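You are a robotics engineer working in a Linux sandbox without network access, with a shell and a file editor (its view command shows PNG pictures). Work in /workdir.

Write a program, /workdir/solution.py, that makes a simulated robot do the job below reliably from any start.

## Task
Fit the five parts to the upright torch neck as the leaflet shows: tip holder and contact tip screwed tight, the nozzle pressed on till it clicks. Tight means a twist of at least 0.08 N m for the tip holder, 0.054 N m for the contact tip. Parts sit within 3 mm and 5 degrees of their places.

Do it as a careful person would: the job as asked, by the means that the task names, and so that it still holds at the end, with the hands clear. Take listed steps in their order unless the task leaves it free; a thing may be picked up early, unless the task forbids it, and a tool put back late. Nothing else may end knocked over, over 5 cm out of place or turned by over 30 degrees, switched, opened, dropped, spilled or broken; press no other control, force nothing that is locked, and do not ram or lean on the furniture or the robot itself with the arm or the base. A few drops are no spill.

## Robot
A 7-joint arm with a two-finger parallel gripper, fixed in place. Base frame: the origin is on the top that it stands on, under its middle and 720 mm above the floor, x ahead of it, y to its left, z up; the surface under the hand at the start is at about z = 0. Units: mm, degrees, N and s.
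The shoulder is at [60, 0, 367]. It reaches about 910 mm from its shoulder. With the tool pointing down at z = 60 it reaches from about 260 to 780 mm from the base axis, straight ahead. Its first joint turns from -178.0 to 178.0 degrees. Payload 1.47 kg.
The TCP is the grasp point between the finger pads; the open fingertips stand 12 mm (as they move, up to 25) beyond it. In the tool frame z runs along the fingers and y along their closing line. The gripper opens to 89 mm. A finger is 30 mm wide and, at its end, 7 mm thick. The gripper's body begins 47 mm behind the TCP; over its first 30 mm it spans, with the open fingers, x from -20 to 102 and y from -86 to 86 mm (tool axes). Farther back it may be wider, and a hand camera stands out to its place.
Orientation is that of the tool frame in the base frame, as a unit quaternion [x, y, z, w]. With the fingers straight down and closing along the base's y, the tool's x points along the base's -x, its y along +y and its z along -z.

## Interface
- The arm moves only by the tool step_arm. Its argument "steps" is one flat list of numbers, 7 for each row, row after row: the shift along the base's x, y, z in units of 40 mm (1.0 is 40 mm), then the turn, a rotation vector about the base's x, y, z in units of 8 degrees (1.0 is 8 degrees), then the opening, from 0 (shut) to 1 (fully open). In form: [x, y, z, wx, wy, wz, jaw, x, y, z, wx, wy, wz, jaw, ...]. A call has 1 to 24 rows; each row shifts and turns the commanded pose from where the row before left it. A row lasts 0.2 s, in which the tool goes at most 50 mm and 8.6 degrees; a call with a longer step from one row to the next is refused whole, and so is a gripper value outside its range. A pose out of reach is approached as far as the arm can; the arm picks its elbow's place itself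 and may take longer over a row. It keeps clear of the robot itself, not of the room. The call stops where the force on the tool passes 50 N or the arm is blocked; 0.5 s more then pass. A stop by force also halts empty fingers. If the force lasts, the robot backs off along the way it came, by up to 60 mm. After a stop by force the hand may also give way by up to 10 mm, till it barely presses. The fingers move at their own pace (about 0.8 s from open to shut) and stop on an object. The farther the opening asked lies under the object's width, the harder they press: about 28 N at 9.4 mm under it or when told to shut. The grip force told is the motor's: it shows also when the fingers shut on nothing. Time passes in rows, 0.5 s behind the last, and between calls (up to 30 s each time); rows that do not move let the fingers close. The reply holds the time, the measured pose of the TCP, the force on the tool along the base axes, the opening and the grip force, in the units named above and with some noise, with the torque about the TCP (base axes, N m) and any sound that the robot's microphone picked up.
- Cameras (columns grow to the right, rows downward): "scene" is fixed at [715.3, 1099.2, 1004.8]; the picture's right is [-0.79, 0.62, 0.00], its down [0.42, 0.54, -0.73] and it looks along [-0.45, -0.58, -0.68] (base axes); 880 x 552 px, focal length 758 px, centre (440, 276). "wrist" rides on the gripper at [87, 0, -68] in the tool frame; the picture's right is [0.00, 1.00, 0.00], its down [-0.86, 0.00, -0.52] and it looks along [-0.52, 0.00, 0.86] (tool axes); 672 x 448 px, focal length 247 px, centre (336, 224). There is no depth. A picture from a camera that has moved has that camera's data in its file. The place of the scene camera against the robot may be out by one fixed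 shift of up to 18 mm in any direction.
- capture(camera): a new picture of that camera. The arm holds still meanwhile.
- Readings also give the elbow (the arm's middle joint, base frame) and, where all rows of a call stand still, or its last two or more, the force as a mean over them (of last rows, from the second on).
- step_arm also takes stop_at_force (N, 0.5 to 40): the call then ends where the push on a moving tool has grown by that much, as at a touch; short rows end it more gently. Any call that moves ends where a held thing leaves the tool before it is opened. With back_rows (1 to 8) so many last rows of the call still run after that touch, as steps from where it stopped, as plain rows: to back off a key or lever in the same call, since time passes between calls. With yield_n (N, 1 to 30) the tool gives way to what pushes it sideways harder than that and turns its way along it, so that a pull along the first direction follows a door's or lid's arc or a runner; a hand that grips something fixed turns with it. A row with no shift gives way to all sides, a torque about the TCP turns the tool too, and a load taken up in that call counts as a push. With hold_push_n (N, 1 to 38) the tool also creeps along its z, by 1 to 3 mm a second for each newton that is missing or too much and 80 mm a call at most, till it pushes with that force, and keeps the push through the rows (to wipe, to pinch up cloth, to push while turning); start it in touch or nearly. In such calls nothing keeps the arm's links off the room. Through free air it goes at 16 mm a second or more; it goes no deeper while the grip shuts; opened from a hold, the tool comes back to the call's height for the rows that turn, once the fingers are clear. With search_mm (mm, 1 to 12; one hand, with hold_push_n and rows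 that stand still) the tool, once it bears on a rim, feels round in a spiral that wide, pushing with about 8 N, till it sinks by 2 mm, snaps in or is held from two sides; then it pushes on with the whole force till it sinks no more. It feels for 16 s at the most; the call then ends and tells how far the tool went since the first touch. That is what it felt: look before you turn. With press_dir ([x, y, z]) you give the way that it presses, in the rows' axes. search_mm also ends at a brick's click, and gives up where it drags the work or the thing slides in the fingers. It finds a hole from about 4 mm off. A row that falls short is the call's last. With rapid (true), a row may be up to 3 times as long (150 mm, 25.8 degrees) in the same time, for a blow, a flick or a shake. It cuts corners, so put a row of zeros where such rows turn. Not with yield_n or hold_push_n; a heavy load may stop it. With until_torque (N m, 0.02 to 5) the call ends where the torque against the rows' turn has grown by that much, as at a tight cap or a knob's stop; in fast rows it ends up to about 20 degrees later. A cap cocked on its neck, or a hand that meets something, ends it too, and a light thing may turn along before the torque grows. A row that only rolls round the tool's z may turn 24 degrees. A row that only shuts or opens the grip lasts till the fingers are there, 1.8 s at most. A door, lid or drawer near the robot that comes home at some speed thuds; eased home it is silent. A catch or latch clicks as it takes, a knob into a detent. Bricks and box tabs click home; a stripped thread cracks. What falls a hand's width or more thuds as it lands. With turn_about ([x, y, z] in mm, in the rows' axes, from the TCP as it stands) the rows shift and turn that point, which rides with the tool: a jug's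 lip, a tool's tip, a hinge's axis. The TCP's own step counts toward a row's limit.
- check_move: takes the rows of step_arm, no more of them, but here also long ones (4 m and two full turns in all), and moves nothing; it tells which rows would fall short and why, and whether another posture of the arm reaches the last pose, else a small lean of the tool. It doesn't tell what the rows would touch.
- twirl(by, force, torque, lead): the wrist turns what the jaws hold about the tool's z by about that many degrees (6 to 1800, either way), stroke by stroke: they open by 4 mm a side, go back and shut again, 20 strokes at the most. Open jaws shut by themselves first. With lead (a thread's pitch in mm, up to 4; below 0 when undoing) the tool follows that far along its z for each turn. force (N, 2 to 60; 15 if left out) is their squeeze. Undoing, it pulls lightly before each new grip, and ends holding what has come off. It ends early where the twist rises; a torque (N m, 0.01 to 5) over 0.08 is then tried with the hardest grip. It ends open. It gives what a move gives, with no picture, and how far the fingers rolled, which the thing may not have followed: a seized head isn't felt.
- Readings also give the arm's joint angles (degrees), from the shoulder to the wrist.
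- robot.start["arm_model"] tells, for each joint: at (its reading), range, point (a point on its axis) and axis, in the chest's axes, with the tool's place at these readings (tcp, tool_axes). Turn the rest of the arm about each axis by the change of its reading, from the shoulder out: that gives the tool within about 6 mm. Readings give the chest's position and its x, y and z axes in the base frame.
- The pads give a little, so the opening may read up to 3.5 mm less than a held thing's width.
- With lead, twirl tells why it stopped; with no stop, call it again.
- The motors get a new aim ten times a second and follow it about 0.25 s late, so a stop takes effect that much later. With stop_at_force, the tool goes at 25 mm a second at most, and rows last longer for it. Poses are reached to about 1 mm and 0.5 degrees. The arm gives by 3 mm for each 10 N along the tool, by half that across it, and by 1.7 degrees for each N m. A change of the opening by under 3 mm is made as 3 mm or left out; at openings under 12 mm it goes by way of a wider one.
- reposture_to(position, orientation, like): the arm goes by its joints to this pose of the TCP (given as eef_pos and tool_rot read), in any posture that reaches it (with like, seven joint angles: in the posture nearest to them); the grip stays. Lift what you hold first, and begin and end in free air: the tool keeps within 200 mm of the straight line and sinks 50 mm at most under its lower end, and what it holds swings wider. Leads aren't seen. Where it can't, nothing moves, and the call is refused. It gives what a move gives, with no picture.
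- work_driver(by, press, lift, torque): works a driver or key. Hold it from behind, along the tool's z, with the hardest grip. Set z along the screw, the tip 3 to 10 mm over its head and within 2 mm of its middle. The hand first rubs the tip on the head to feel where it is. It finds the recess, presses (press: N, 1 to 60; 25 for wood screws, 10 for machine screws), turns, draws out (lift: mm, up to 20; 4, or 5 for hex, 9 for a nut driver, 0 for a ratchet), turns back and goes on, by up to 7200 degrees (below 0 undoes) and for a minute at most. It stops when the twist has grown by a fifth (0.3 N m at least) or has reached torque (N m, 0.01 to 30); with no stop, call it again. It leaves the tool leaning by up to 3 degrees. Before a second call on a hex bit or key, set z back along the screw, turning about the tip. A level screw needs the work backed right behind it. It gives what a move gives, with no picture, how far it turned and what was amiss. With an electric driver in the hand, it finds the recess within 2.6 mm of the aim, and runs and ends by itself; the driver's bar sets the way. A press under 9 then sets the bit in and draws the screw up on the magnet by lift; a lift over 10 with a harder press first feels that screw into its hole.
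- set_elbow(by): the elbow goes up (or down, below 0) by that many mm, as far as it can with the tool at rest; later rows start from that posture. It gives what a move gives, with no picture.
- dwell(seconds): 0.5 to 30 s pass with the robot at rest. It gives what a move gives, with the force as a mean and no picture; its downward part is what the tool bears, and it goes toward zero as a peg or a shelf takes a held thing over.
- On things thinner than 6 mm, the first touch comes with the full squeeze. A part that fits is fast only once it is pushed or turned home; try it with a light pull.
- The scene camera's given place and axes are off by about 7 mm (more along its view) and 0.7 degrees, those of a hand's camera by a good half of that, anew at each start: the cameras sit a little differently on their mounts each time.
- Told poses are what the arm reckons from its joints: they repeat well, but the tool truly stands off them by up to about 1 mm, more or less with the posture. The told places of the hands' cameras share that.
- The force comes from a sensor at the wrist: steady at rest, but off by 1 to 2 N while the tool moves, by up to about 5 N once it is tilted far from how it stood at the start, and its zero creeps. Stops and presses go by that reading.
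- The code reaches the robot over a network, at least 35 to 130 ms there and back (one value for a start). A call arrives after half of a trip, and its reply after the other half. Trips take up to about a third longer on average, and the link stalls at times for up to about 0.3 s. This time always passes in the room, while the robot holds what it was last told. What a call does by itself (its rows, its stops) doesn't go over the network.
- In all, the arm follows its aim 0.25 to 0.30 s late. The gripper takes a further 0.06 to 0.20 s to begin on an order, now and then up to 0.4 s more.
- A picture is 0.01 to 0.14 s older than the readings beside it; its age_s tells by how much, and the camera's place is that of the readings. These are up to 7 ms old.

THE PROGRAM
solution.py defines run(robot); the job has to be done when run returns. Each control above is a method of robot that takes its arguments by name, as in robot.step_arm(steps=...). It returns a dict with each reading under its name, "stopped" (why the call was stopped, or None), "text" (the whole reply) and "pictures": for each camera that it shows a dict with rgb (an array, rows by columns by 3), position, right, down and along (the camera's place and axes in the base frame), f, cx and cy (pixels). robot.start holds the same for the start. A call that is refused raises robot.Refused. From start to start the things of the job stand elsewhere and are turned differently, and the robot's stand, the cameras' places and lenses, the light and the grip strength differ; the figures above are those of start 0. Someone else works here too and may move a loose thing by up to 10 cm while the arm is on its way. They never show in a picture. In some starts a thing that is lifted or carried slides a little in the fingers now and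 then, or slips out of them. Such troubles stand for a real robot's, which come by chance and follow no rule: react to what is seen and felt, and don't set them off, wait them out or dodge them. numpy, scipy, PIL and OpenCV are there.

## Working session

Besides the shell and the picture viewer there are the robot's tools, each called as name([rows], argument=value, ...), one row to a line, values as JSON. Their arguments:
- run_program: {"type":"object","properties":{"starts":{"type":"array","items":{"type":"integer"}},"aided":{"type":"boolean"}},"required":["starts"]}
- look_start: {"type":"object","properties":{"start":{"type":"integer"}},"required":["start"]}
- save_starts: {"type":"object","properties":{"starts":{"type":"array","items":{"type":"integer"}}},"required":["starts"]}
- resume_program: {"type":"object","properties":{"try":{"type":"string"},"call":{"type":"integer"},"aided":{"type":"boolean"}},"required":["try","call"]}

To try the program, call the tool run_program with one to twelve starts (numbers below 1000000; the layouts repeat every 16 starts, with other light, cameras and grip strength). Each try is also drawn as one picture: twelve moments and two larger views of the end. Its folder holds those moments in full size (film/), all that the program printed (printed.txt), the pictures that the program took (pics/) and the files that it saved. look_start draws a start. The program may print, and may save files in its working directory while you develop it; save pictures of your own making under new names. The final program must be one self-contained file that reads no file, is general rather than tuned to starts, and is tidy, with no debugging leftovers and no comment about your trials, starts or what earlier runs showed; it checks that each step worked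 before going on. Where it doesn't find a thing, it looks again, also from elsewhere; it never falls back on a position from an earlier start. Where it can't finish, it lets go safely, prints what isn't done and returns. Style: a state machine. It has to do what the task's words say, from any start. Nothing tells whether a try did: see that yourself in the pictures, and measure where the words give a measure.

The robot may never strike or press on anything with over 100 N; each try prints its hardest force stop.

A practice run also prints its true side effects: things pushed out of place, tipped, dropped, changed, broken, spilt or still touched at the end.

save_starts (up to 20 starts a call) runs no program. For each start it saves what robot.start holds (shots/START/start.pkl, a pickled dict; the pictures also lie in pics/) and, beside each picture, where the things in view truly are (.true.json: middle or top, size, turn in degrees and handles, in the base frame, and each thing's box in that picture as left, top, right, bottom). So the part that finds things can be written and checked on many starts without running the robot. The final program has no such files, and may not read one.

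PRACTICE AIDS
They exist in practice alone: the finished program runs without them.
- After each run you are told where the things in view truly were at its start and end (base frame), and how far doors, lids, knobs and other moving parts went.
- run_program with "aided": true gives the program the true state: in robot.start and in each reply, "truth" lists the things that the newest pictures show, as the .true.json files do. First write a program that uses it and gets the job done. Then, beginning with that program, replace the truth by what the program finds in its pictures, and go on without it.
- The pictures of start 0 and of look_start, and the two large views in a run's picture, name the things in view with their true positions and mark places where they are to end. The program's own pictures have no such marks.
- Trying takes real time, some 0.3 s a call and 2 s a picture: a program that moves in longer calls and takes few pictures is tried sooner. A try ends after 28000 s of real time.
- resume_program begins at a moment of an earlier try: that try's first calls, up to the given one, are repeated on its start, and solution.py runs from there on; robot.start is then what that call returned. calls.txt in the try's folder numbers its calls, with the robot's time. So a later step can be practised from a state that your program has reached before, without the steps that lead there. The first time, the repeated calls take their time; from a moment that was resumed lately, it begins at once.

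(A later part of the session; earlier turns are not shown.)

```bash
cd /workdir; ls; ls dev dev/src; cat dev/build.sh; wc -l dev/src/*; cat dev/src/1_base.py
```

```text
__pycache__
dev
pics
runs
shots
solution.py
start0
dev:
build.sh
c0.py
core.py
e8.py
e9.py
exp_common.py
geo.py
k0.py
k1.py
lib0.py
lib1.py
m16.py
mont.py
src
t1.py
t2.py
t3.py
t4.py
t5.py
t6.py
u1.py
u2.py
u3.py
u4.py
u5.py
v1.py
v2.py
vis1.py

dev/src:
1_base.py
2_vision.py
3_room.py
4_arm.py
5_job.py
9_debug.py
cd /workdir; cat dev/src/[1-5]_*.py > dev/core.py
if [ "$1" = final ]; then cp dev/core.py solution.py; else cat dev/core.py dev/src/9_debug.py > solution.py; fi
python -m py_compile solution.py && wc -l solution.py
  249 dev/src/1_base.py
  332 dev/src/2_vision.py
  150 dev/src/3_room.py
  230 dev/src/4_arm.py
  423 dev/src/5_job.py
   63 dev/src/9_debug.py
 1447 total
"""Builds up a welding torch's head: ring, tip holder, diffuser, contact tip and nozzle.

Lengths are in mm, angles in degrees, forces in N and twists in N m, all in the base frame.
"""
import functools
import itertools
from typing import NamedTuple

import cv2
import numpy as np
from scipy.optimize import least_squares
from scipy.spatial.transform import Rotation

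UP = np.array([0.0, 0.0, 1.0])


class Setback(Exception):
    """A step did not go as planned; the job may go on after a fresh look."""


# ---------------------------------------------------------------- geometry

def level(heading):
    """The level unit vector with this heading."""
    return np.array([np.cos(np.radians(heading)), np.sin(np.radians(heading)), 0.0])


def heading_of(vector):
    return float(np.degrees(np.arctan2(vector[1], vector[0])))


def at_height(point, z):
    return np.array([point[0], point[1], z], float)


def turn(rotvec):
    return Rotation.from_rotvec(rotvec, degrees=True).as_matrix()


def unit(vectors):
    return vectors / (np.linalg.norm(vectors, axis=-1, keepdims=True) + 1e-9)


def across(axis):
    """Two unit vectors square to the axis; the first one is level."""
    first = unit(np.cross(UP, axis)) if abs(axis[2]) < 0.999 else unit(np.cross([0, 1.0, 0], axis))
    return first, np.cross(axis, first)


@functools.lru_cache(maxsize=4096)
def tool(heading, tilt=0.0, roll=0.0):
    """Fingers down, the camera looking toward `heading`; `tilt` raises the camera."""
    return turn([0, 0, heading]) @ turn([roll, 0, 0]) @ turn([0, 180 + tilt, 0])


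def box_points(box, spacing):
    """Points on the faces of the box (x0, x1, y0, y1, z0, z1)."""
    ticks = [np.linspace(a, b, int(np.ceil((b - a) / spacing)) + 1) for a, b in zip(box[::2], box[1::2])]
    points = np.array(list(itertools.product(*ticks)))
    return points[((points == box[::2]) | (points == box[1::2])).any(1)]


def box_distance(points, box):
    gaps = np.maximum(np.array(box[::2]) - points, points - np.array(box[1::2]))
    return np.linalg.norm(np.maximum(gaps, 0), axis=-1) + np.minimum(gaps.max(-1), 0)


def post_distance(points, centre, radius, top):
    side = np.hypot(points[..., 0] - centre[0], points[..., 1] - centre[1]) - radius
    above = points[..., 2] - top
    return np.hypot(np.maximum(side, 0), np.maximum(above, 0)) + np.minimum(np.maximum(side, above), 0)


# ---------------------------------------------------------------- the parts

class Pose(NamedTuple):
    """A round thing's middle, and its axis from the end that goes down to the end that goes up."""
    centre: np.ndarray
    axis: np.ndarray

    @property
    def lying(self):
        return abs(self.axis[2]) < 0.7

    @property
    def upright(self):
        return self.axis[2] >= 0.7

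    def reversed(self):
        return Pose(self.centre, -self.axis)


class Part(NamedTuple):
    name: str
    colour: str
    pieces: tuple           # convex stretches of the outline, as (height, radius) pairs
    bore: float = 0.0       # radius of the hole that one can see through
    two_way: bool = False   # either end may go down
    grip: tuple = (0, 0)    # the stretch that the pads can hold
    hold: float = 0.0       # the TCP over the lower end, when held from above
    rim: float = 0.0        # height at which the lower end meets the torch when it is off centre
    seat: float = 0.0       # height at which the lower end comes to rest
    home: float = 0.0       # height of the lower end when it is fitted
    pitch: float = 0.0      # of its thread
    twist: float = 0.0      # that it is tightened with

    @property
    def length(self):
        return self.pieces[-1][-1][0]

    @property
    def radius(self):
        return max(radius for piece in self.pieces for _, radius in piece)

    def standing(self, place, floor=0.0):
        return Pose(at_height(place, floor + self.length / 2), UP)

    def circle(self, pose, height, radius, count=36):
        first, second = across(pose.axis)
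        angles = np.linspace(0, 2 * np.pi, count, endpoint=False)[:, None]
        middle = pose.centre + (height - self.length / 2) * pose.axis
        return middle + radius * (np.cos(angles) * first + np.sin(angles) * second)

    def solids(self, pose, count=36):
        """One cloud of points for each convex piece."""
        return [np.concatenate([self.circle(pose, *ring, count) for ring in piece]) for piece in self.pieces]


RING = Part("insulating ring", "white", (((0, 14), (12, 14)),), bore=11.3, two_way=True,
            grip=(0, 12), hold=27, rim=111, seat=85, home=85)
HOLDER = Part("tip holder", "brass", (((0, 7.2), (0.8, 7.9), (28, 7.9)),), bore=4,
              grip=(0, 28), hold=33, rim=120, seat=115.5, home=111, pitch=1.5, twist=0.12)
DIFFUSER = Part("gas diffuser", "pink", (((0, 11), (20, 11)),), bore=8.5, two_way=True,
                grip=(0, 20), hold=28, rim=139, seat=111, home=111)
TIP = Part("contact tip", "copper", (((0, 3.1), (0.6, 3.6), (7, 3.6)), ((6.2, 5.9), (24.5, 5.9), (33, 3.8))),
           grip=(6.2, 24.5), hold=35, rim=139, seat=136.5, home=132.8, pitch=1.25, twist=0.085)
NOZZLE = Part("gas nozzle", "steel", (((0, 13), (1, 14), (44, 14), (72, 11)),), bore=9,
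              grip=(0, 44), hold=42, rim=131, seat=105, home=97)
PARTS = (RING, HOLDER, DIFFUSER, TIP, NOZZLE)

NECK = Part("torch neck", "brass", (((0, 10.8), (25, 10.8), (26, 9.9)), ((25, 4.5), (34, 4.5), (35, 3.6))),
            home=85)
PLATE = (-60, 60, -45, 45, -10, 6)
PEDESTAL = (-26, 26, -27, 27, 0, 43)
PLATFORM = (-140, 137, -118, 222, 66, 101)
LEAFLET_HALF_WIDTH, LEAFLET_FOOT, LEAFLET_RIDGE, LEAFLET_HEIGHT = 210, 96, -47, 265


# ---------------------------------------------------------------- the robot's shape

LINKS = np.array([[60, 0, 367], [60, 0, 367], [60, 0, 660], [112.5, 0, 660],
                  [35, 0, 1002.5], [35, 0, 1002.5], [-41, 0, 1099.5], [-41, 0, 1249.3]])
SHOULDER = LINKS[0]
LOWEST = np.array([-170, -110, -170, 5, -170, -85, -166.0])
HIGHEST = np.array([170, 112, 170, 160, 170, 170, 166.0])
FULL_OPENING = 89.0
PAD_HALF_WIDTH = 15.0
CAMERA_PLACE = np.array([87.0, 0.0, -68.0])
CAMERA_BODY = (68, 102, -18, 18, -90, -47)
PALM = (-21, 21, -55, 55, -90, -45)
HAND_BACK = (-38, 38, -50, 50, -150, -90)


def forward(joints):
    """Places and frames of the seven joints and of the tool, for rows of joint angles."""
    angles = np.radians(joints)
    frame, place = np.tile(np.eye(3), (len(angles), 1, 1)), np.tile(SHOULDER, (len(angles), 1))
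    places, frames = np.empty((len(angles), 8, 3)), np.empty((len(angles), 8, 3, 3))
    for j in range(7):
        cos, sin = np.cos(angles[:, j, None]), np.sin(angles[:, j, None])
        a, b = (2, 0) if j % 2 else (0, 1)
        frame[:, :, a], frame[:, :, b] = (cos * frame[:, :, a] + sin * frame[:, :, b],
                                          cos * frame[:, :, b] - sin * frame[:, :, a])
        places[:, j], frames[:, j] = place, frame
        place = place + frame @ (LINKS[j + 1] - LINKS[j])
    places[:, 7], frames[:, 7] = place, frame * [-1, -1, 1]
    return places, frames


def inverse(positions, rotations, seeds):
    """Joint angles near the seeds for these tool poses, and which of them were reached."""
    joints = np.array(seeds, float)
    ease = np.tile([1, 1, 0.3, 1, 1, 1, 1.0], (len(joints), 1))
    pinned = np.zeros(joints.shape, bool)
    for _ in range(45):
        places, frames = forward(joints)
        slip = Rotation.from_matrix(rotations @ frames[:, 7].transpose(0, 2, 1)).as_rotvec()
        error = np.c_[(positions - places[:, 7]) / 300, slip]
        size = np.linalg.norm(error, axis=1)
        if size.max() < 1e-4:
            break
        axes = np.stack([frames[:, j, :, 1 if j % 2 else 2] for j in range(7)], 1)
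        weight = np.where(pinned, 0.02, ease)
        rates = np.concatenate([np.cross(axes, places[:, 7:] - places[:, :7]) / 300, axes], 2) * weight[..., None]
        damped = rates.transpose(0, 2, 1) @ rates + np.eye(6) * (1e-4 + 0.02 * size ** 2)[:, None, None]
        step = np.degrees(rates @ np.linalg.solve(damped, error[..., None]))[..., 0] * weight
        joints += step * np.minimum(1, 25 / (abs(step).max(1, keepdims=True) + 1e-9))
        pinned[:, :6] = ((joints < LOWEST) | (joints > HIGHEST))[:, :6]
        joints[:, :6] = np.clip(joints, LOWEST, HIGHEST)[:, :6]
    return joints, size < 2e-3


def seed_postures(positions, rotations):
    """Five ways to hold the wrist for each pose, as starting points for `inverse`."""
    seeds = np.array([[heading_of(position - SHOULDER), 25, 0, 120, roll, bend, 0]
                      for position in positions
                      for roll, bend in ((0, 30), (85, 65), (-85, 65), (150, 30), (-150, 30))], float)
    missing = forward(seeds)[1][:, 7].transpose(0, 2, 1) @ np.repeat(rotations, 5, 0)
    seeds[:, 6] = np.degrees(np.arctan2(missing[:, 1, 0] - missing[:, 0, 1], missing[:, 0, 0] + missing[:, 1, 1]))
    return seeds


def awkwardness(joints):
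    """How far these postures are from an upright elbow and from easy joint angles."""
    strain = np.maximum(abs(joints[:, [3, 4, 6]]) - [150, 125, 140], 0) @ [0.6, 0.15, 0.3]
    return 0.3 * abs(joints[:, 2]) + 0.03 * abs(joints[:, 4]) + 0.1 * np.maximum(-joints[:, 5], 0) + strain


def arm_balls(joints):
    """Middles and radii of balls that cover the forearm and the wrist."""
    places, frames = forward(joints)
    forearm = [places[:, 4] - back * frames[:, 4, :, 2] for back in (0, 70, 140, 210, 280)]
    wrist = [places[:, 6] - back * frames[:, 6, :, 2] for back in (0, 50, 97)]
    return np.stack(forearm + wrist + [places[:, 3]], 1), np.array([85, 85, 75, 60, 60, 46, 48, 56, 85])


def fingertip(opening):
    """How far the fingertips stand beyond the TCP."""
    return np.sqrt(55 ** 2 - (opening / 2 - 9) ** 2) - 29.9


def finger_boxes(opening):
    half, end = opening / 2, fingertip(opening)
    boxes = [(-15, 15, half, half + 7.5, end - 20, end),
             (-15, 15, half, half + 13, end - 38, end - 20),
             (-17, 17, half + 1, half + 25, end - 52, end - 38),
             (-17, 17, min(half + 2, 16), half + 40, -90, end - 52)]
    return boxes + [(x0, x1, -y1, -y0, z0, z1) for x0, x1, y0, y1, z0, z1 in boxes]


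@functools.lru_cache(maxsize=None)
def hand_points(opening):
    """Points on the hand in tool axes, and the extra room that each is to be given."""
    fingers = [box_points(box, 7.5 if box[5] > -5 else 14) for box in finger_boxes(opening)]
    body = [box_points(box, 24) for box in (PALM, HAND_BACK, CAMERA_BODY)]
    points = np.concatenate(fingers + body)
    return points, np.where(points[:, 2] < -45, 5.0, 0.0)
```

```bash
cd /workdir; cat dev/src/2_vision.py
```

```text
# ---------------------------------------------------------------- pictures

def blur(image, sigma):
    return cv2.GaussianBlur(image, (0, 0), sigma)


def ramp(values, zero, one):
    return np.clip((values - zero) / (one - zero), 0, 1)


def sample(image, pixels):
    """The image at these (column, row) places; 0 outside it."""
    flat = np.clip(pixels, -1e4, 1e4).astype(np.float32).reshape(-1, 2)
    grid = np.resize(flat, (len(flat) // 512 + 1, 512, 2))
    values = cv2.remap(image, grid, None, cv2.INTER_LINEAR).reshape((-1,) + image.shape[2:])
    return values[:len(flat)].reshape(pixels.shape[:-1] + image.shape[2:])


def fill_hull(image, pixels, value=1):
    hull = cv2.convexHull(np.round(np.clip(pixels, -2e4, 2e4) * 16).astype(np.int32))
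    cv2.fillConvexPoly(image, hull, value, shift=4)


def grow(mask, reach):
    kernel = cv2.getStructuringElement(cv2.MORPH_ELLIPSE, (2 * reach + 1,) * 2)
    return cv2.dilate(mask.astype(np.uint8), kernel) > 0


class View:
    """A picture with its camera. Colours are judged against the bench's green."""

    def __init__(self, picture):
        self.rgb = picture["rgb"].astype(np.float32)
        self.focal = picture["f"]
        self.middle = np.array([picture["cx"], picture["cy"]]) - 0.5
        self.told_place = np.array(picture["position"], float)
        self.told_axes = Rotation.from_matrix(np.c_[picture["right"], picture["down"], picture["along"]]).as_matrix()
        self.place, self.axes = self.told_place, self.told_axes
        self.seen = np.ones(self.rgb.shape[:2], np.float32)

        log = np.log(blur(self.rgb, 0.7) + 4)
        red, blue = log[..., 0] - log[..., 1], log[..., 2] - log[..., 1]
        green = (red < -0.12) & (blue < -0.08) & (self.rgb[..., 1] > 40)
        if green.mean() < 0.02:
            raise Setback("the bench is not in the picture")
        red, blue = red - np.median(red[green]), blue - np.median(blue[green])
        light = log[..., 1] - np.median(log[..., 1][green])
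        copper = ramp(red + 0.45 * blue, 0.26, 0.34)
        grey = ramp(red, 0.42, 0.36) * ramp(blue, -0.09, -0.03) * ramp(blue - red, 0.05, 0.0)
        self.colours = {
            "bench": ramp(abs(blur(red, 1)), 0.11, 0.07) * ramp(abs(blur(blue, 1)), 0.10, 0.06),
            "plate": ramp(blue - red, -0.02, 0.03) * ramp(blue, 0.07, 0.12) * ramp(light, 0.4, 0.2),
            "white": grey * ramp(red, 0.09, 0.15) * ramp(light, -0.4, -0.1),
            "steel": grey * ramp(red, 0.05, 0.11),
            "pink": ramp(red, 0.31, 0.39) * ramp(blue, 0.0, 0.06),
            "brass": ramp(blue, -0.14, -0.26) * ramp(red, 0.05, 0.15) * (1 - copper),
            "copper": ramp(red, 0.25, 0.4) * ramp(blue, 0.05, -0.01) * copper,
        }

    def correct(self, mount, offset):
        """Applies the camera's error on its mount (shift and turn) and its offset in the base frame."""
        self.place = self.told_place - offset + self.told_axes @ mount[:3]
        self.axes = self.told_axes @ turn(mount[3:])

    def project(self, points):
        local = (points - self.place) @ self.axes
        return self.middle + self.focal * local[..., :2] / np.maximum(local[..., 2:], 0.01)

    def lift(self, pixels, z=0.0):
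        flat = (np.asarray(pixels, float) - self.middle) / self.focal
        rays = np.concatenate([flat, np.ones(flat.shape[:-1] + (1,))], -1) @ self.axes.T
        return self.place + rays * (z - self.place[2]) / rays[..., 2:]

    def scale(self, point):
        """Pixels per mm at this point."""
        return self.focal / max((point - self.place) @ self.axes[:, 2], 1)

    def hide(self, solids):
        """Marks the pixels that show these convex clouds of points as telling nothing."""
        mask = np.zeros(self.seen.shape, np.uint8)
        for points in solids:
            ahead = points[(points - self.place) @ self.axes[:, 2] > 5]
            if len(ahead):
                fill_hull(mask, self.project(ahead))
        self.seen[grow(mask, 2)] = 0

    def shows(self, colour, points):
        """How much each point is seen in this colour, and how much it is seen at all."""
        pixels = self.project(points)
        seen = sample(self.seen, pixels)
        return sample(self.colours[colour], pixels) * seen, seen

    def share(self, colour, points):
        hits, seen = self.shows(colour, points)
        return hits.sum() / max(seen.sum(), 0.3 * seen.size)


def calibrate(views, centre, offset):
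    """The wrist camera's error on its mount: with it, the bench's grain lines up in all views."""
    ticks = np.arange(-280.0, 280.0)
    grid = np.stack(np.meshgrid(ticks + centre[0], ticks + centre[1], [0.0]), -1)[:, :, 0]
    mount, half = np.zeros(6), 24

    def grain(view):
        pixels = view.project(grid)
        bench = ~grow(view.colours["bench"] * view.seen < 0.3, 2)
        valid = (~grow(sample(bench.astype(np.float32), pixels) < 0.99, 3)).astype(np.float32)
        shade = sample(np.log(view.rgb.mean(2) + 4), pixels) * valid
        fine, coarse = (blur(shade, sigma) / (blur(valid, sigma) + 1e-6) for sigma in (1.2, 5))
        return np.clip((fine - coarse) * valid, -0.05, 0.05), valid

    def vertex(before, top, after):
        return 0.5 * (before - after) / (before + after - 2 * top - 1e-9)

    def match(first, second, reach):
        overlap = cv2.blur(first[1] * second[1], (2 * half + 1,) * 2)
        wide = half + reach
        for y, x in itertools.product(range(wide, len(ticks) - wide, 32), repeat=2):
            if overlap[y, x] > 0.85:
                fit = cv2.matchTemplate(second[0][y - wide:y + wide + 1, x - wide:x + wide + 1],
                                        first[0][y - half:y + half + 1, x - half:x + half + 1], cv2.TM_CCOEFF_NORMED)
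                _, top, _, (i, j) = cv2.minMaxLoc(fit)
                if top > 0.35 and 0 < min(i, j) and max(i, j) < 2 * reach:
                    shift = [i - reach + vertex(*fit[j, i - 1:i + 2]), j - reach + vertex(*fit[j - 1:j + 2, i]), 0]
                    yield grid[y, x], grid[y, x] + shift

    def gaps(trial, pairs):
        for view in views:
            view.correct(trial, offset)
        misses = [(a.lift(in_a) - b.lift(in_b))[:, :2].ravel() for a, in_a, b, in_b in pairs]
        return np.concatenate(misses + [trial / [30, 30, 30, 3, 3, 3]])

    for reach in (24, 5, 3):
        gaps(mount, [])
        grains, pairs = [grain(view) for view in views], []
        for i, j in itertools.combinations(range(len(views)), 2):
            twins = np.array(list(match(grains[i], grains[j], reach)))
            if len(twins):
                pairs.append((views[i], views[i].project(twins[:, 0]), views[j], views[j].project(twins[:, 1])))
        for loss, scale in (("soft_l1", 1.0), ("cauchy", 0.5)):
            mount = least_squares(gaps, mount, loss=loss, f_scale=scale, args=(pairs,)).x
    misses = abs(gaps(mount, pairs))
    if len(misses) < 100 or np.median(misses) > 0.6:
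        raise Setback("the wrist camera's pictures do not line up")
    return mount


# ---------------------------------------------------------------- finding round things

def match(view, part, poses, reach):
    """Slides the part's shape over the picture, up to `reach` from each pose; gives the best score and pose."""
    evidence = (2 * view.colours[part.colour] - 1) * view.seen
    best = (-1.0, poses[0])
    for pose in poses:
        scale, anchor = view.scale(pose.centre), view.project(pose.centre)
        if not ((anchor > 0) & (anchor < 2 * view.middle)).all() or scale > 6:
            continue
        solids = [view.project(points) - anchor for points in part.solids(pose, 20)]
        band, slide = max(2, round(3 * scale)), int(reach * scale) + 1
        half = np.ceil(abs(np.concatenate(solids)).max(0)).astype(int) + band + 1
        inside, near, far = np.zeros((3, 2 * half[1] + 1, 2 * half[0] + 1), np.uint8)
        for pixels in solids:
            fill_hull(inside, pixels * (1 - 0.4 / np.linalg.norm(pixels, axis=1, keepdims=True)) + half)
        around = grow(inside, band) & (inside == 0)
        if part.bore:
            for mask, height in ((near, 0), (far, part.length)):
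                fill_hull(mask, view.project(part.circle(pose, height, part.bore, 20)) - anchor + half)
        solid = inside > near * far
        pattern = (solid / max(solid.sum(), 1) - around / around.sum()).astype(np.float32) / 2
        shift = np.float32([[1, 0, 0], [0, 1, 0]])
        shift[:, 2] = half + slide - anchor
        scores = cv2.matchTemplate(cv2.warpAffine(evidence, shift, (2 * (half + slide) + 1).tolist()),
                                   pattern, cv2.TM_CCORR)
        _, score, _, where = cv2.minMaxLoc(scores)
        if score > best[0]:
            best = (score, Pose(view.lift(anchor + where - slide, pose.centre[2]), pose.axis))
    return best


def contour(view, part, pose):
    """Points of the part that lie on its outline in the picture, with the outward directions there."""
    solids = part.solids(pose)
    shapes = [view.project(points).astype(np.float32) for points in solids]
    hulls = [cv2.convexHull(shape, returnPoints=False)[:, 0] for shape in shapes]
    points, normals = [], []
    for k, hull in enumerate(hulls):
        loop = np.r_[hull, hull[0]]
        steps = np.diff(shapes[k][loop], axis=0)
        path = np.r_[0, np.cumsum(np.linalg.norm(steps, axis=1))]
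        stops = np.arange(0.5, path[-1], max(1.5, path[-1] / 120))
        found = np.stack([np.interp(stops, path, column) for column in solids[k][loop].T], 1)
        outward = unit(steps[np.searchsorted(path, stops) - 1][:, ::-1] * [1, -1])
        keep = np.ones(len(found), bool)
        for other in set(range(len(hulls))) - {k}:
            keep &= [cv2.pointPolygonTest(shapes[other][hulls[other]], tuple(pixel), True) < -1
                     for pixel in view.project(found).tolist()]
        points.append(found[keep])
        normals.append(outward[keep])
    return np.concatenate(points), np.concatenate(normals)


def edge_offsets(view, pixels, normals):
    """How far outward of each pixel the colour changes, whatever the shading; NaN where it doesn't."""
    steps = np.arange(-4, 4.01, 0.25)
    lines = pixels[:, None] + steps[:, None] * normals[:, None]
    sideways = (normals[:, ::-1] * [1, -1])[:, None]
    colours = sum(sample(view.rgb, lines + k * sideways) for k in (-1, 0, 1)) / 3
    colours = np.concatenate([colours, np.full(lines.shape[:2] + (1,), 8.0)], 2)
    inner, outer = unit(colours[:, :5].mean(1)), colours[:, -5:].mean(1)
    change = outer - inner * (outer * inner).sum(1, keepdims=True)
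    contrast = (change ** 2).sum(1)
    mix = np.clip((colours * change[:, None]).sum(2) / (contrast[:, None] + 1e-6), -0.3, 1.3)[:, 4:-4]
    k = np.minimum(np.cumsum(mix - 0.5, 1).argmin(1), mix.shape[1] - 2)
    before, after = mix[np.arange(len(k)), k], mix[np.arange(len(k)), k + 1]
    offsets = steps[4 + k] + 0.25 * np.clip((0.5 - before) / np.maximum(after - before, 1e-6), 0, 1)
    return np.where((contrast > 6) & (abs(offsets) < 2.8), offsets, np.nan)


def refine(views, part, pose, freedoms):
    """Fits the part's outline to the pictures' edges; gives the pose and the misfit (0 to 1).

    Each freedom is a shift and a turn (six numbers), about as large as the pose may be out that way.
    """
    freedoms = np.array(freedoms, float)
    moved = np.zeros(len(freedoms))
    for tolerance in (1.0, 0.7, 0.5, 0.35, 0.3, 0.3):
        rates, misses = [], []
        for view in views:
            points, normals = contour(view, part, pose)
            pixels, scale = view.project(points), view.scale(pose.centre)
            seen = sample(view.seen, pixels + 3 * normals) > 0.99
            motion = freedoms[:, None, :3] + np.cross(np.radians(freedoms[:, None, 3:]), points - pose.centre)
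            rate = ((view.project(points + 0.01 * motion) - pixels) * normals).sum(2).T * 100
            rates.append(rate[seen] / scale)
            misses.append(edge_offsets(view, pixels, normals)[seen] / scale)
        rates, misses = np.concatenate(rates), np.nan_to_num(np.concatenate(misses), nan=1e3)
        weights = 1 / (1 + (misses / tolerance) ** 2) ** 2
        step = np.linalg.solve(rates.T * weights @ rates + np.eye(len(moved)), rates.T @ (weights * misses) - moved)
        moved += step
        pose = Pose(pose.centre + step @ freedoms[:, :3], turn(step @ freedoms[:, 3:]) @ pose.axis)
    return pose, (float(np.minimum(abs(misses), 1).mean()) if len(misses) > 20 else 1.0)


def band_contrast(view, pose):
    """Above 0 where the tip holder's dark band is at the pose's lower end."""
    def yellow(heights):
        shades = []
        for height in heights:
            points = HOLDER.circle(pose, height, HOLDER.radius)
            outward = unit(points - points.mean(0))
            facing = (unit(view.place - points) * outward).sum(1)
            colour = np.log(sample(view.rgb, view.project(points[facing > 0.6 * facing.max()])) + 4)
            shades.append(np.mean(colour[:, 0] - colour[:, 2]) if len(colour) else 0.0)
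        return min(shades)

    heights = np.arange(2, 4.1, 0.5)
    return yellow(HOLDER.length - heights) - yellow(heights)


def spot_neck(view):
    """The likeliest place of the neck in a picture (brass over a dark plate on green), with a score."""
    _, _, stats, middles = cv2.connectedComponentsWithStats(grow(view.colours["brass"] * view.seen > 0.5, 1).view(np.uint8))
    ways = np.array([level(heading) for heading in range(0, 360, 10)])
    best = (0.0, None)
    for pixel in middles[1:][stats[1:, 4] > 25]:
        place = at_height(view.lift(pixel, 104), 0)
        if 200 < np.linalg.norm((place - SHOULDER)[:2]) < 850 and (place - view.place) @ view.axes[:, 2] > 0:
            plate = view.share("plate", np.r_[place + 30 * ways, place + 42 * ways] + 6 * UP)
            score = plate * view.share("bench", np.r_[place + 85 * ways, place + 100 * ways])
            best = max(best, (score, place), key=lambda entry: entry[0])
    return best


def climb(score, start, steps):
    """Pattern search for the best of a few parameters, with steps that halve."""
    best, steps = np.array(start, float), np.array(steps, float)
    moves = np.array(list(itertools.product((0, -1, 1), repeat=len(best))))
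    for _ in range(4):
        for _ in range(6):
            choice = int(np.argmax(score(best + moves * steps)))
            best = best + moves[choice] * steps
            if choice == 0:
                break
        steps /= 2
    return best


def placed(points, placings):
    """The points as they lie for each row of (x, y, heading)."""
    placings = np.atleast_2d(placings)
    turns = turn(np.outer(placings[:, 2], UP))
    return points @ turns.transpose(0, 2, 1) + (placings * [1, 1, 0])[:, None]


def fit_plate(views, neck):
    """(x, y, heading) of the stand's plate."""
    inside, outside = box_points((-56, 56, -41, 41, 6, 6), 4), box_points((-64, 64, -49, 49, 6, 6), 4)
    inside = inside[(abs(inside[:, 0]) == 56) | (abs(inside[:, 1]) == 41)]
    outside = outside[(abs(outside[:, 0]) == 64) | (abs(outside[:, 1]) == 49)]

    def score(placings):
        return sum(view.shows("bench", placed(outside, placings))[0].mean(1)
                   - view.shows("bench", placed(inside, placings))[0].mean(1) for view in views)

    trials = np.array([[neck[0], neck[1], heading] for heading in range(0, 180, 3)])
    return climb(score, trials[score(trials).argmax()], (2, 2, 2))


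def fit_leaflet(views, neck):
    """(x, y, heading that it faces) of the leaflet, or None where it isn't seen."""
    sideways, upward = np.meshgrid(np.arange(-246, 247, 12.0), np.arange(-0.13, 1.0, 0.04))
    sideways, upward = sideways.ravel(), upward.ravel()
    face = np.c_[LEAFLET_FOOT + upward * (LEAFLET_RIDGE - LEAFLET_FOOT), sideways,
                 np.maximum(upward, 0) * LEAFLET_HEIGHT]
    face[:, 0] -= np.minimum(upward, 0) * 150
    on_sheet = (abs(sideways) < LEAFLET_HALF_WIDTH) & (upward > 0)
    rim = (abs(sideways) > LEAFLET_HALF_WIDTH - 40) | (upward < 0.13)
    face, on_sheet = face[rim], on_sheet[rim]

    def score(placings):
        points = placed(face, placings)
        return sum((view.shows("white", points)[0] - view.shows("bench", points)[0]) @ np.where(on_sheet, 1, -1)
                   for view in views) / len(face)

    trials = np.array([[*(neck + far * level(way))[:2], way + 180 + skew] for way in range(0, 360, 8)
                       for far in range(240, 520, 35) for skew in range(-45, 46, 15)])
    scores = np.concatenate([score(batch) for batch in np.array_split(trials, 10)])
    fits = np.array([climb(score, trial, (20, 20, 6)) for trial in trials[np.argsort(-scores)[:4]]])
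    scores = score(fits)
    return fits[scores.argmax()] if scores.max() > 0.35 else None
```

```bash
cd /workdir; cat dev/src/3_room.py
```

```text
# ---------------------------------------------------------------- what is where

class Room:
    """The fixed things as simple solids, and the loose ones as layers that no picture has seen through."""
    CELL, REACH = 2.0, 520.0
    LAYERS = ((1.5, 10.0), (10.0, 16.0), (16.0, 22.0), (22.0, 30.0))   # height tested, and the layer's top

    def __init__(self):
        self.neck = self.plate = self.leaflet = self.cells = self.filled = self.fields = self.bench = None
        self.torch_top = NECK.home + NECK.length

    def local(self, points, placing):
        return (points - [placing[0], placing[1], 0]) @ turn([0, 0, placing[2]])

    def floor(self, place):
        """The height of the surface at this place."""
        return PLATE[5] if box_distance(self.local(at_height(place, 0), self.plate), PLATE) < 0 else 0.0

    def fixed_solids(self):
        """Clouds of points for the fixed things that can stand between the camera and the bench."""
        solids = [box_points(PLATFORM, 40)]
        if self.leaflet is not None:
            wide, foot = LEAFLET_HALF_WIDTH + 8, LEAFLET_FOOT + 6
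            ridge = np.linspace([LEAFLET_RIDGE, -wide, LEAFLET_HEIGHT], [LEAFLET_RIDGE, wide, LEAFLET_HEIGHT], 12)
            wedge = np.linspace(np.r_[ridge * [0, 1, 0] + [foot, 0, 0], ridge * [0, 1, 0] - [foot, 0, 0]],
                                np.r_[ridge, ridge], 8)
            solids.append(placed(wedge.reshape(-1, 3), self.leaflet)[0])
        return solids

    def torch_solids(self):
        pole = Part("", "", (((0, 14.5), (self.torch_top, 14.5)),))
        return [placed(box_points(PEDESTAL, 60), self.plate)[0]] + pole.solids(pole.standing(self.neck))

    def forget_loose_things(self):
        ticks = np.arange(-self.REACH, self.REACH, self.CELL)
        self.cells = np.stack(np.meshgrid(ticks + self.neck[0], ticks + self.neck[1], [0.0]), -1)[:, :, 0]
        self.filled = np.ones((len(self.LAYERS),) + self.cells.shape[:2], bool)
        self.fields = None

    def carve(self, view):
        """Clears the cells through which the picture shows the bench or the plate."""
        on_plate = np.zeros(view.seen.shape, np.uint8)
        fill_hull(on_plate, view.project(placed(box_points(PLATE[:4] + (0, 6), 200), self.plate)[0]))
        bare = np.maximum(view.colours["bench"], grow(on_plate, 2) * view.colours["plate"]) * view.seen
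        for layer, (height, _) in zip(self.filled, self.LAYERS):
            layer[layer] = sample(bare, view.project(self.cells[layer] + height * UP)) < 0.7
        self.filled = np.logical_and.accumulate(self.filled)
        self.fields = None

    def mark(self, place, radius, filled):
        self.filled[:, np.linalg.norm((self.cells - place)[..., :2], axis=2) < radius] = filled
        self.fields = None

    def leave_out(self, part, pose):
        """Takes the part that is being handled off the obstacles."""
        reach = part.length / 2 - part.radius / 2
        for step in np.linspace(-reach, reach, 9) if pose.lying else [0]:
            self.mark(pose.centre + step * pose.axis, 1.15 * part.radius + 5, False)

    def loose_distance(self, points):
        if self.fields is None:
            specks = np.ones((2, 2), np.uint8)
            layers = [cv2.morphologyEx(layer.view(np.uint8), cv2.MORPH_OPEN, specks) for layer in self.filled]
            self.fields = [(cv2.distanceTransform(1 - layer, cv2.DIST_L2, 5) - 0.5) * self.CELL for layer in layers]
        where = (points - self.cells[0, 0])[..., :2] / self.CELL
        return np.min([np.hypot(np.maximum(sample(field, where), 0), np.maximum(points[..., 2] - top, 0))
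                       for field, (_, top) in zip(self.fields, self.LAYERS)], 0)

    def distance(self, points):
        """From each point to the nearest thing other than the bench's top."""
        gaps = [box_distance(points, PLATFORM), post_distance(points, (0, 0), 125, 70),
                post_distance(points, SHOULDER, 80, 440), post_distance(points, (-85, 165), 50, 2000)]
        if self.leaflet is None:
            gaps.append(points[..., 2] - LEAFLET_HEIGHT)
        else:
            x, y, z = np.moveaxis(self.local(points, self.leaflet), -1, 0)
            slope = unit(np.array([LEAFLET_HEIGHT, LEAFLET_FOOT - LEAFLET_RIDGE]))
            gaps.append(np.max([slope[0] * (x - LEAFLET_FOOT) + slope[1] * z, -x - LEAFLET_FOOT,
                                abs(y) - LEAFLET_HALF_WIDTH, z - LEAFLET_HEIGHT], 0) - 10)
        if self.plate is not None:
            local = self.local(points, self.plate)
            gaps += [box_distance(local, PLATE) + 1, box_distance(local, PEDESTAL),
                     post_distance(points, self.neck, 15, self.torch_top)]
        if self.filled is not None:
            gaps.append(self.loose_distance(points))
        return np.min(gaps, 0)

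    def bench_area(self):
        """The cells inside the outline of all the bare bench that has been seen."""
        bare = ~grow(self.filled[0], 4)
        count, labels, stats, _ = cv2.connectedComponentsWithStats(bare.view(np.uint8))
        area = np.zeros(bare.shape, np.uint8)
        if count > 1:
            fill_hull(area, np.argwhere(labels == 1 + stats[1:, 4].argmax())[:, ::-1])
        return area > 0

    def resting_poses(self, part, place, headings):
        floor = self.floor(place)
        return [part.standing(place, floor)] + [Pose(at_height(place, floor + part.radius), level(heading))
                                                for heading in headings]

    def candidates(self, part, views):
        """Poses at which the views agree on something with the part's colour and shape, the best first."""
        open_to = self.filled[0] & self.bench_area()
        points = self.cells[open_to] + min(part.radius, part.length / 2) * UP
        hits, seen = np.sum([view.shows(part.colour, points) for view in views], 0)
        votes = np.zeros(open_to.shape, np.float32)
        votes[open_to] = hits / np.maximum(seen, 1)
        votes, found = blur(votes, 0.7 * part.radius / self.CELL), []
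        for _ in range(10):
            _, top, _, (column, row) = cv2.minMaxLoc(votes)
            if top < 0.06:
                break
            cv2.circle(votes, (column, row), int(24 / self.CELL), 0, -1)
            poses = self.resting_poses(part, self.cells[row, column], range(0, 180, 15))
            matches = sorted((match(view, part, poses, 10 + part.length / 4) for view in views),
                             key=lambda entry: -entry[0])
            found.append((np.mean([score for score, _ in matches[:2]]), matches[0][1]))
        return sorted(found, key=lambda entry: -entry[0])

    def identify(self, view, part, place, reach):
        """The part's pose near this place in a close view: (score, pose, how sure its way round is)."""
        score, pose = match(view, part, self.resting_poses(part, place, range(0, 360, 15)), reach)
        if not pose.lying:
            return self.settle_ends(view, part, score, [pose, pose.reversed()])
        headings = heading_of(pose.axis) + np.arange(-9, 10, 3)
        ways = [match(view, part, self.resting_poses(part, pose.centre, headings + flip)[1:], 5) for flip in (0, 180)]
        return self.settle_ends(view, part, max(score for score, _ in ways), [pose for _, pose in ways])

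    def fit(self, view, part, pose):
        """Sharpens a pose on the bench; next to the plate, the part may lean on its edge."""
        freedoms = [[5, 0, 0, 0, 0, 0], [0, 5, 0, 0, 0, 0]]
        if pose.lying:
            freedoms.append([0, 0, 0, 0, 0, 10])
            if self.touches_plate(part, pose):
                freedoms += [[0, 0, 2, 0, 0, 0], [0, 0, 0, *(8 * across(pose.axis)[0])]]
        return refine([view], part, pose, freedoms)

    def touches_plate(self, part, pose):
        spine = pose.centre + np.linspace(-0.5, 0.5, 9)[:, None] * part.length * pose.axis
        return box_distance(self.local(spine * [1, 1, 0], self.plate), PLATE).min() < 2

    def settle_ends(self, view, part, score, ways):
        (pose, misfit), (other, other_misfit) = (self.fit(view, part, way) for way in ways)
        if part.two_way:
            return score, pose if pose.lying else Pose(pose.centre, UP), 1.0
        lead = band_contrast(view, pose) / 0.15 if part is HOLDER else (other_misfit - misfit) / 0.06
        return score, pose if lead > 0 else other, abs(lead)
```

```bash
cd /workdir; cat dev/src/4_arm.py
```

```text
# ---------------------------------------------------------------- moving the arm

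class Arm:
    """The robot's controls, with the commanded pose kept track of."""

    def __init__(self, robot):
        self.robot = robot
        self.opening = FULL_OPENING
        self.take(robot.start, adopt=True)

    def take(self, reply, adopt=False):
        self.reply = reply
        self.position = np.array(reply["eef_pos"], float)
        self.rotation = Rotation.from_quat(reply["tool_rot"]).as_matrix()
        self.joints = np.array(reply["joint angles"], float)
        self.width = reply["grip_width"]
        if adopt or reply["stopped"]:
            self.aim, self.aim_rotation = self.position, self.rotation

    def rows(self, position, rotation=None, step=35.0, rest=1, **options):
        """Commands a straight move; gives the reason where it was stopped."""
        rotation = self.aim_rotation if rotation is None else rotation
        shift, spin = position - self.aim, Rotation.from_matrix(rotation @ self.aim_rotation.T).as_rotvec(degrees=True)
        count = int(np.ceil(max(np.linalg.norm(shift) / step, np.linalg.norm(spin) / 6, 1)))
        rows = np.zeros((count + rest, 7))
        rows[:count, :6] = np.r_[shift / 40, spin / 8] / count
        rows[:, 6] = self.opening / FULL_OPENING
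        self.aim, self.aim_rotation = position, rotation
        for first in range(0, len(rows), 24):
            self.take(self.robot.step_arm(steps=rows[first:first + 24].ravel().tolist(), **options))
            if self.reply["stopped"]:
                return self.reply["stopped"]
        return None

    def line(self, position, rotation=None):
        stopped = self.rows(position, rotation)
        if stopped or np.linalg.norm(self.position - position) > 4:
            raise Setback(f"a move was cut short ({stopped})")

    def rise(self, by):
        self.line(self.aim + by * UP)

    def settle(self, position, rotation=None):
        """Goes to the position and trims off what the arm misses it by."""
        self.line(position, rotation)
        for _ in range(2):
            miss = position - self.position
            if np.linalg.norm(miss[:2]) > 0.35:
                self.line(self.aim + 0.7 * miss)

    def touch(self, shift, step=1.0):
        """Moves by `shift` until something is touched; tells whether it was."""
        return bool(self.rows(self.aim + shift, step=step, rest=0, stop_at_force=3.0))

    def lower(self, height, step=1.0):
        return self.touch(min(height - self.position[2], 0) * UP, step)

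    def jaws(self, opening):
        if opening != self.opening:
            self.opening = opening
            self.rows(self.aim, rest=2)

    def swing(self, position, rotation, joints):
        """Goes there by the joints; tells whether the robot agreed to."""
        try:
            reply = self.robot.reposture_to(position=position.tolist(), like=joints.tolist(),
                                            orientation=Rotation.from_matrix(rotation).as_quat().tolist())
        except self.robot.Refused:
            return False
        self.aim, self.aim_rotation = position, rotation
        self.take(reply)
        if reply["stopped"]:
            raise Setback(f"a swing was cut short ({reply['stopped']})")
        return True

    def feel_for_hole(self, width):
        rows = [0, 0, 0, 0, 0, 0, self.opening / FULL_OPENING] * 3
        self.take(self.robot.step_arm(steps=rows, hold_push_n=7.0, search_mm=width), adopt=True)

    def twirl(self, **settings):
        self.take(self.robot.twirl(**settings), adopt=True)
        self.opening = self.width
        return self.reply["stopped"] or ""


class Reach(NamedTuple):
    """A pose of the hand that is fit to be taken, and the posture in which to arrive over it."""
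    position: np.ndarray
    rotation: np.ndarray
    opening: float
    approach: float
    joints: np.ndarray


class Planner:
    """Picks poses and paths that the arm reaches without touching anything."""

    def __init__(self, arm, room):
        self.arm, self.room = arm, room
        self.load = np.empty((0, 3))

    def hand_gaps(self, positions, rotations, opening, off_bench=False):
        points, extra = hand_points(round(opening))
        points, extra = np.r_[points, self.load], np.r_[extra, np.zeros(len(self.load))]
        world = positions[:, None] + points @ rotations.transpose(0, 2, 1)
        over_bench = world[..., 2] if off_bench else np.where(extra > 0, world[..., 2], np.inf)
        return (np.minimum(self.room.distance(world), over_bench) - extra).min(1)

    def arm_gaps(self, joints):
        middles, radii = arm_balls(joints)
        return (np.minimum(self.room.distance(middles), middles[..., 2]) - radii).min(1)

    def postures(self, positions, rotations, approach):
        """For each pose, the best joint angles at `approach` over it, and their cost (inf where none will do)."""
        seeds = seed_postures(positions, rotations)
        positions, rotations = np.repeat(positions, 5, 0), np.repeat(rotations, 5, 0)
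        low, low_reached = inverse(positions, rotations, seeds)
        low[:, 6] = (low[:, 6] + 180) % 360 - 180
        high, high_reached = inverse(positions + approach * UP, rotations, low)
        gaps = np.minimum(self.arm_gaps(low), self.arm_gaps(high))
        fit = low_reached & high_reached & (gaps > 8) & (np.maximum(abs(low[:, 6]), abs(high[:, 6])) < HIGHEST[6])
        costs = awkwardness(low) + 0.2 * np.maximum(30 - gaps, 0) + 0.01 * abs(high - self.arm.joints).sum(1)
        costs = np.where(fit, costs, np.inf).reshape(-1, 5)
        return high.reshape(-1, 5, 7)[np.arange(len(costs)), costs.argmin(1)], costs.min(1)

    def choose(self, options, opening, approach, need, limit=np.inf):
        """The best of the (cost, position, rotation) options that leaves the hand `need` mm of room, or None."""
        options, best, lowest = sorted(options, key=lambda option: option[0]), None, limit
        for first in range(0, len(options), 60):
            costs, positions, rotations = map(np.array, zip(*options[first:first + 60]))
            if costs[0] > lowest - 2:
                break
            gaps = np.minimum(*(self.hand_gaps(positions + up * UP, rotations, opening) for up in (0, approach)))
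            free = gaps >= need
            if free.any():
                positions, rotations = positions[free], rotations[free]
                joints, effort = self.postures(positions, rotations, approach)
                costs = costs[free] + effort + np.maximum(need + 8 - gaps[free], 0)
                k = costs.argmin()
                if costs[k] < lowest:
                    best, lowest = Reach(positions[k], rotations[k], opening, approach, joints[k]), costs[k]
        return best

    def travel(self, reach):
        """Brings the hand over the reach: up as far as needed, round by the joints, and down again."""
        arm, goal = self.arm, reach.position + reach.approach * UP
        for height in (0, 100, 140, 190, 240, 300, 360, 420):
            ends = np.array([at_height(end, max(end[2], height)) for end in (arm.aim, goal)])
            (first, last), reached = inverse(ends, np.array([arm.rotation, reach.rotation]), [arm.joints, reach.joints])
            path = np.linspace(first, last, 3 + int(abs(last - first).max() / 2.5))
            places, frames = forward(path)
            if (reached.all() and self.arm_gaps(path).min() > 12
                    and self.hand_gaps(places[:, 7], frames[:, 7], arm.width, off_bench=True).min() > 20):
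                if height > arm.aim[2]:
                    arm.line(ends[0])
                if arm.swing(ends[1], reach.rotation, last):
                    if height > goal[2]:
                        arm.line(goal)
                    return
        raise Setback("there is no free way for the arm")


# ---------------------------------------------------------------- ways to take and set down a part

ROLL_OVER_TILTS = (-18, 72)


def lowest_finger_point(rotation, opening):
    """The lowest corner of the fingertips from the TCP, whether they are open this far or shut."""
    corners = np.array(list(itertools.product((-15, 15), (-opening / 2 - 7.5, opening / 2 + 7.5), [25.1]))) @ rotation.T
    return corners[:, 2].min()


def in_hand(pose, position, rotation):
    """The pose in tool axes once the shutting fingers have centred the part."""
    return Pose((pose.centre - position) @ rotation * [1, 0, 1], unit(pose.axis @ rotation * [1, 0, 1]))


def in_room(held, position, rotation):
    return Pose(position + rotation @ held.centre, rotation @ held.axis)


def top_grasps(part, pose):
    position = pose.centre + (part.hold - part.length / 2) * UP
    toward = heading_of(SHOULDER - position)
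    return [(abs(offset) / 40, position, tool(round(toward) + offset)) for offset in range(-165, 166, 15)]


def roll_over_grasps(part, pose):
    """Grasps from which a quarter turn of the hand sets the part on its lower end, or lays a standing one down."""
    tilt = ROLL_OVER_TILTS[0]
    if not pose.lying:
        headings, heels = range(0, 360, 15), [part.radius]
    else:
        headings = [heading_of(-pose.axis) + flip for flip in ((0, 180) if part.two_way else (0,))]
        heels = [part.length / 2 - extra for extra in ((12, 6, 18) if part is NOZZLE else (0,))]
    height = 1.0 if pose.lying else max(1.5, part.length - 50)
    options = []
    for heading, (rank, heel) in itertools.product(headings, enumerate(heels)):
        rotation = tool(heading, tilt)
        setback = 2 * PAD_HALF_WIDTH * np.cos(np.radians(tilt)) + 1.2
        corner = at_height(pose.centre + (heel - setback) * level(heading), height)
        options.append((rank, corner - rotation @ [PAD_HALF_WIDTH, 0, fingertip(2 * part.radius)], rotation))
    return options


def any_grasps(part, pose, opening):
    """All the grasps that hold the part well enough to move it, upright and central ones first."""
    if pose.lying:
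        headings, rolls = heading_of(pose.axis) + np.array([0, 180]), (0, -12, 12)
    else:
        headings, rolls = range(0, 360, 15), (0,)
    spine = pose.centre + (np.linspace(*part.grip, 15)[:, None] - part.length / 2) * pose.axis
    span = (part.grip[1] - part.grip[0]) / 15
    lifts = (1, 4, 7.5, 10) if pose.lying else np.array([2, 8]) + max(0, part.length - 55)
    options = []
    for heading, tilt, roll in itertools.product(headings, (0, -15, 15, -30, 30, 45, 60), rolls):
        rotation = tool(heading, tilt, roll)
        upward = np.cross(level(heading), rotation[:, 1])
        for along, lift in itertools.product(range(-24, 25, 6), lifts):
            position = spine[7] + along * level(heading)
            position = position + upward * (lift - lowest_finger_point(rotation, opening) - position[2]) / upward[2]
            x, _, z = ((spine - position) @ rotation).T
            depth = np.clip(np.min([PAD_HALF_WIDTH - abs(x), 24.5 - z, z + 12], 0), 0, 4)
            if depth.sum() * span >= 18:
                hold = min(depth.sum() * span, 70)
                options.append((abs(tilt) / 8 + abs(roll) / 3 + abs(along) / 12 + (70 - hold) / 5, position, rotation))
    return options
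```

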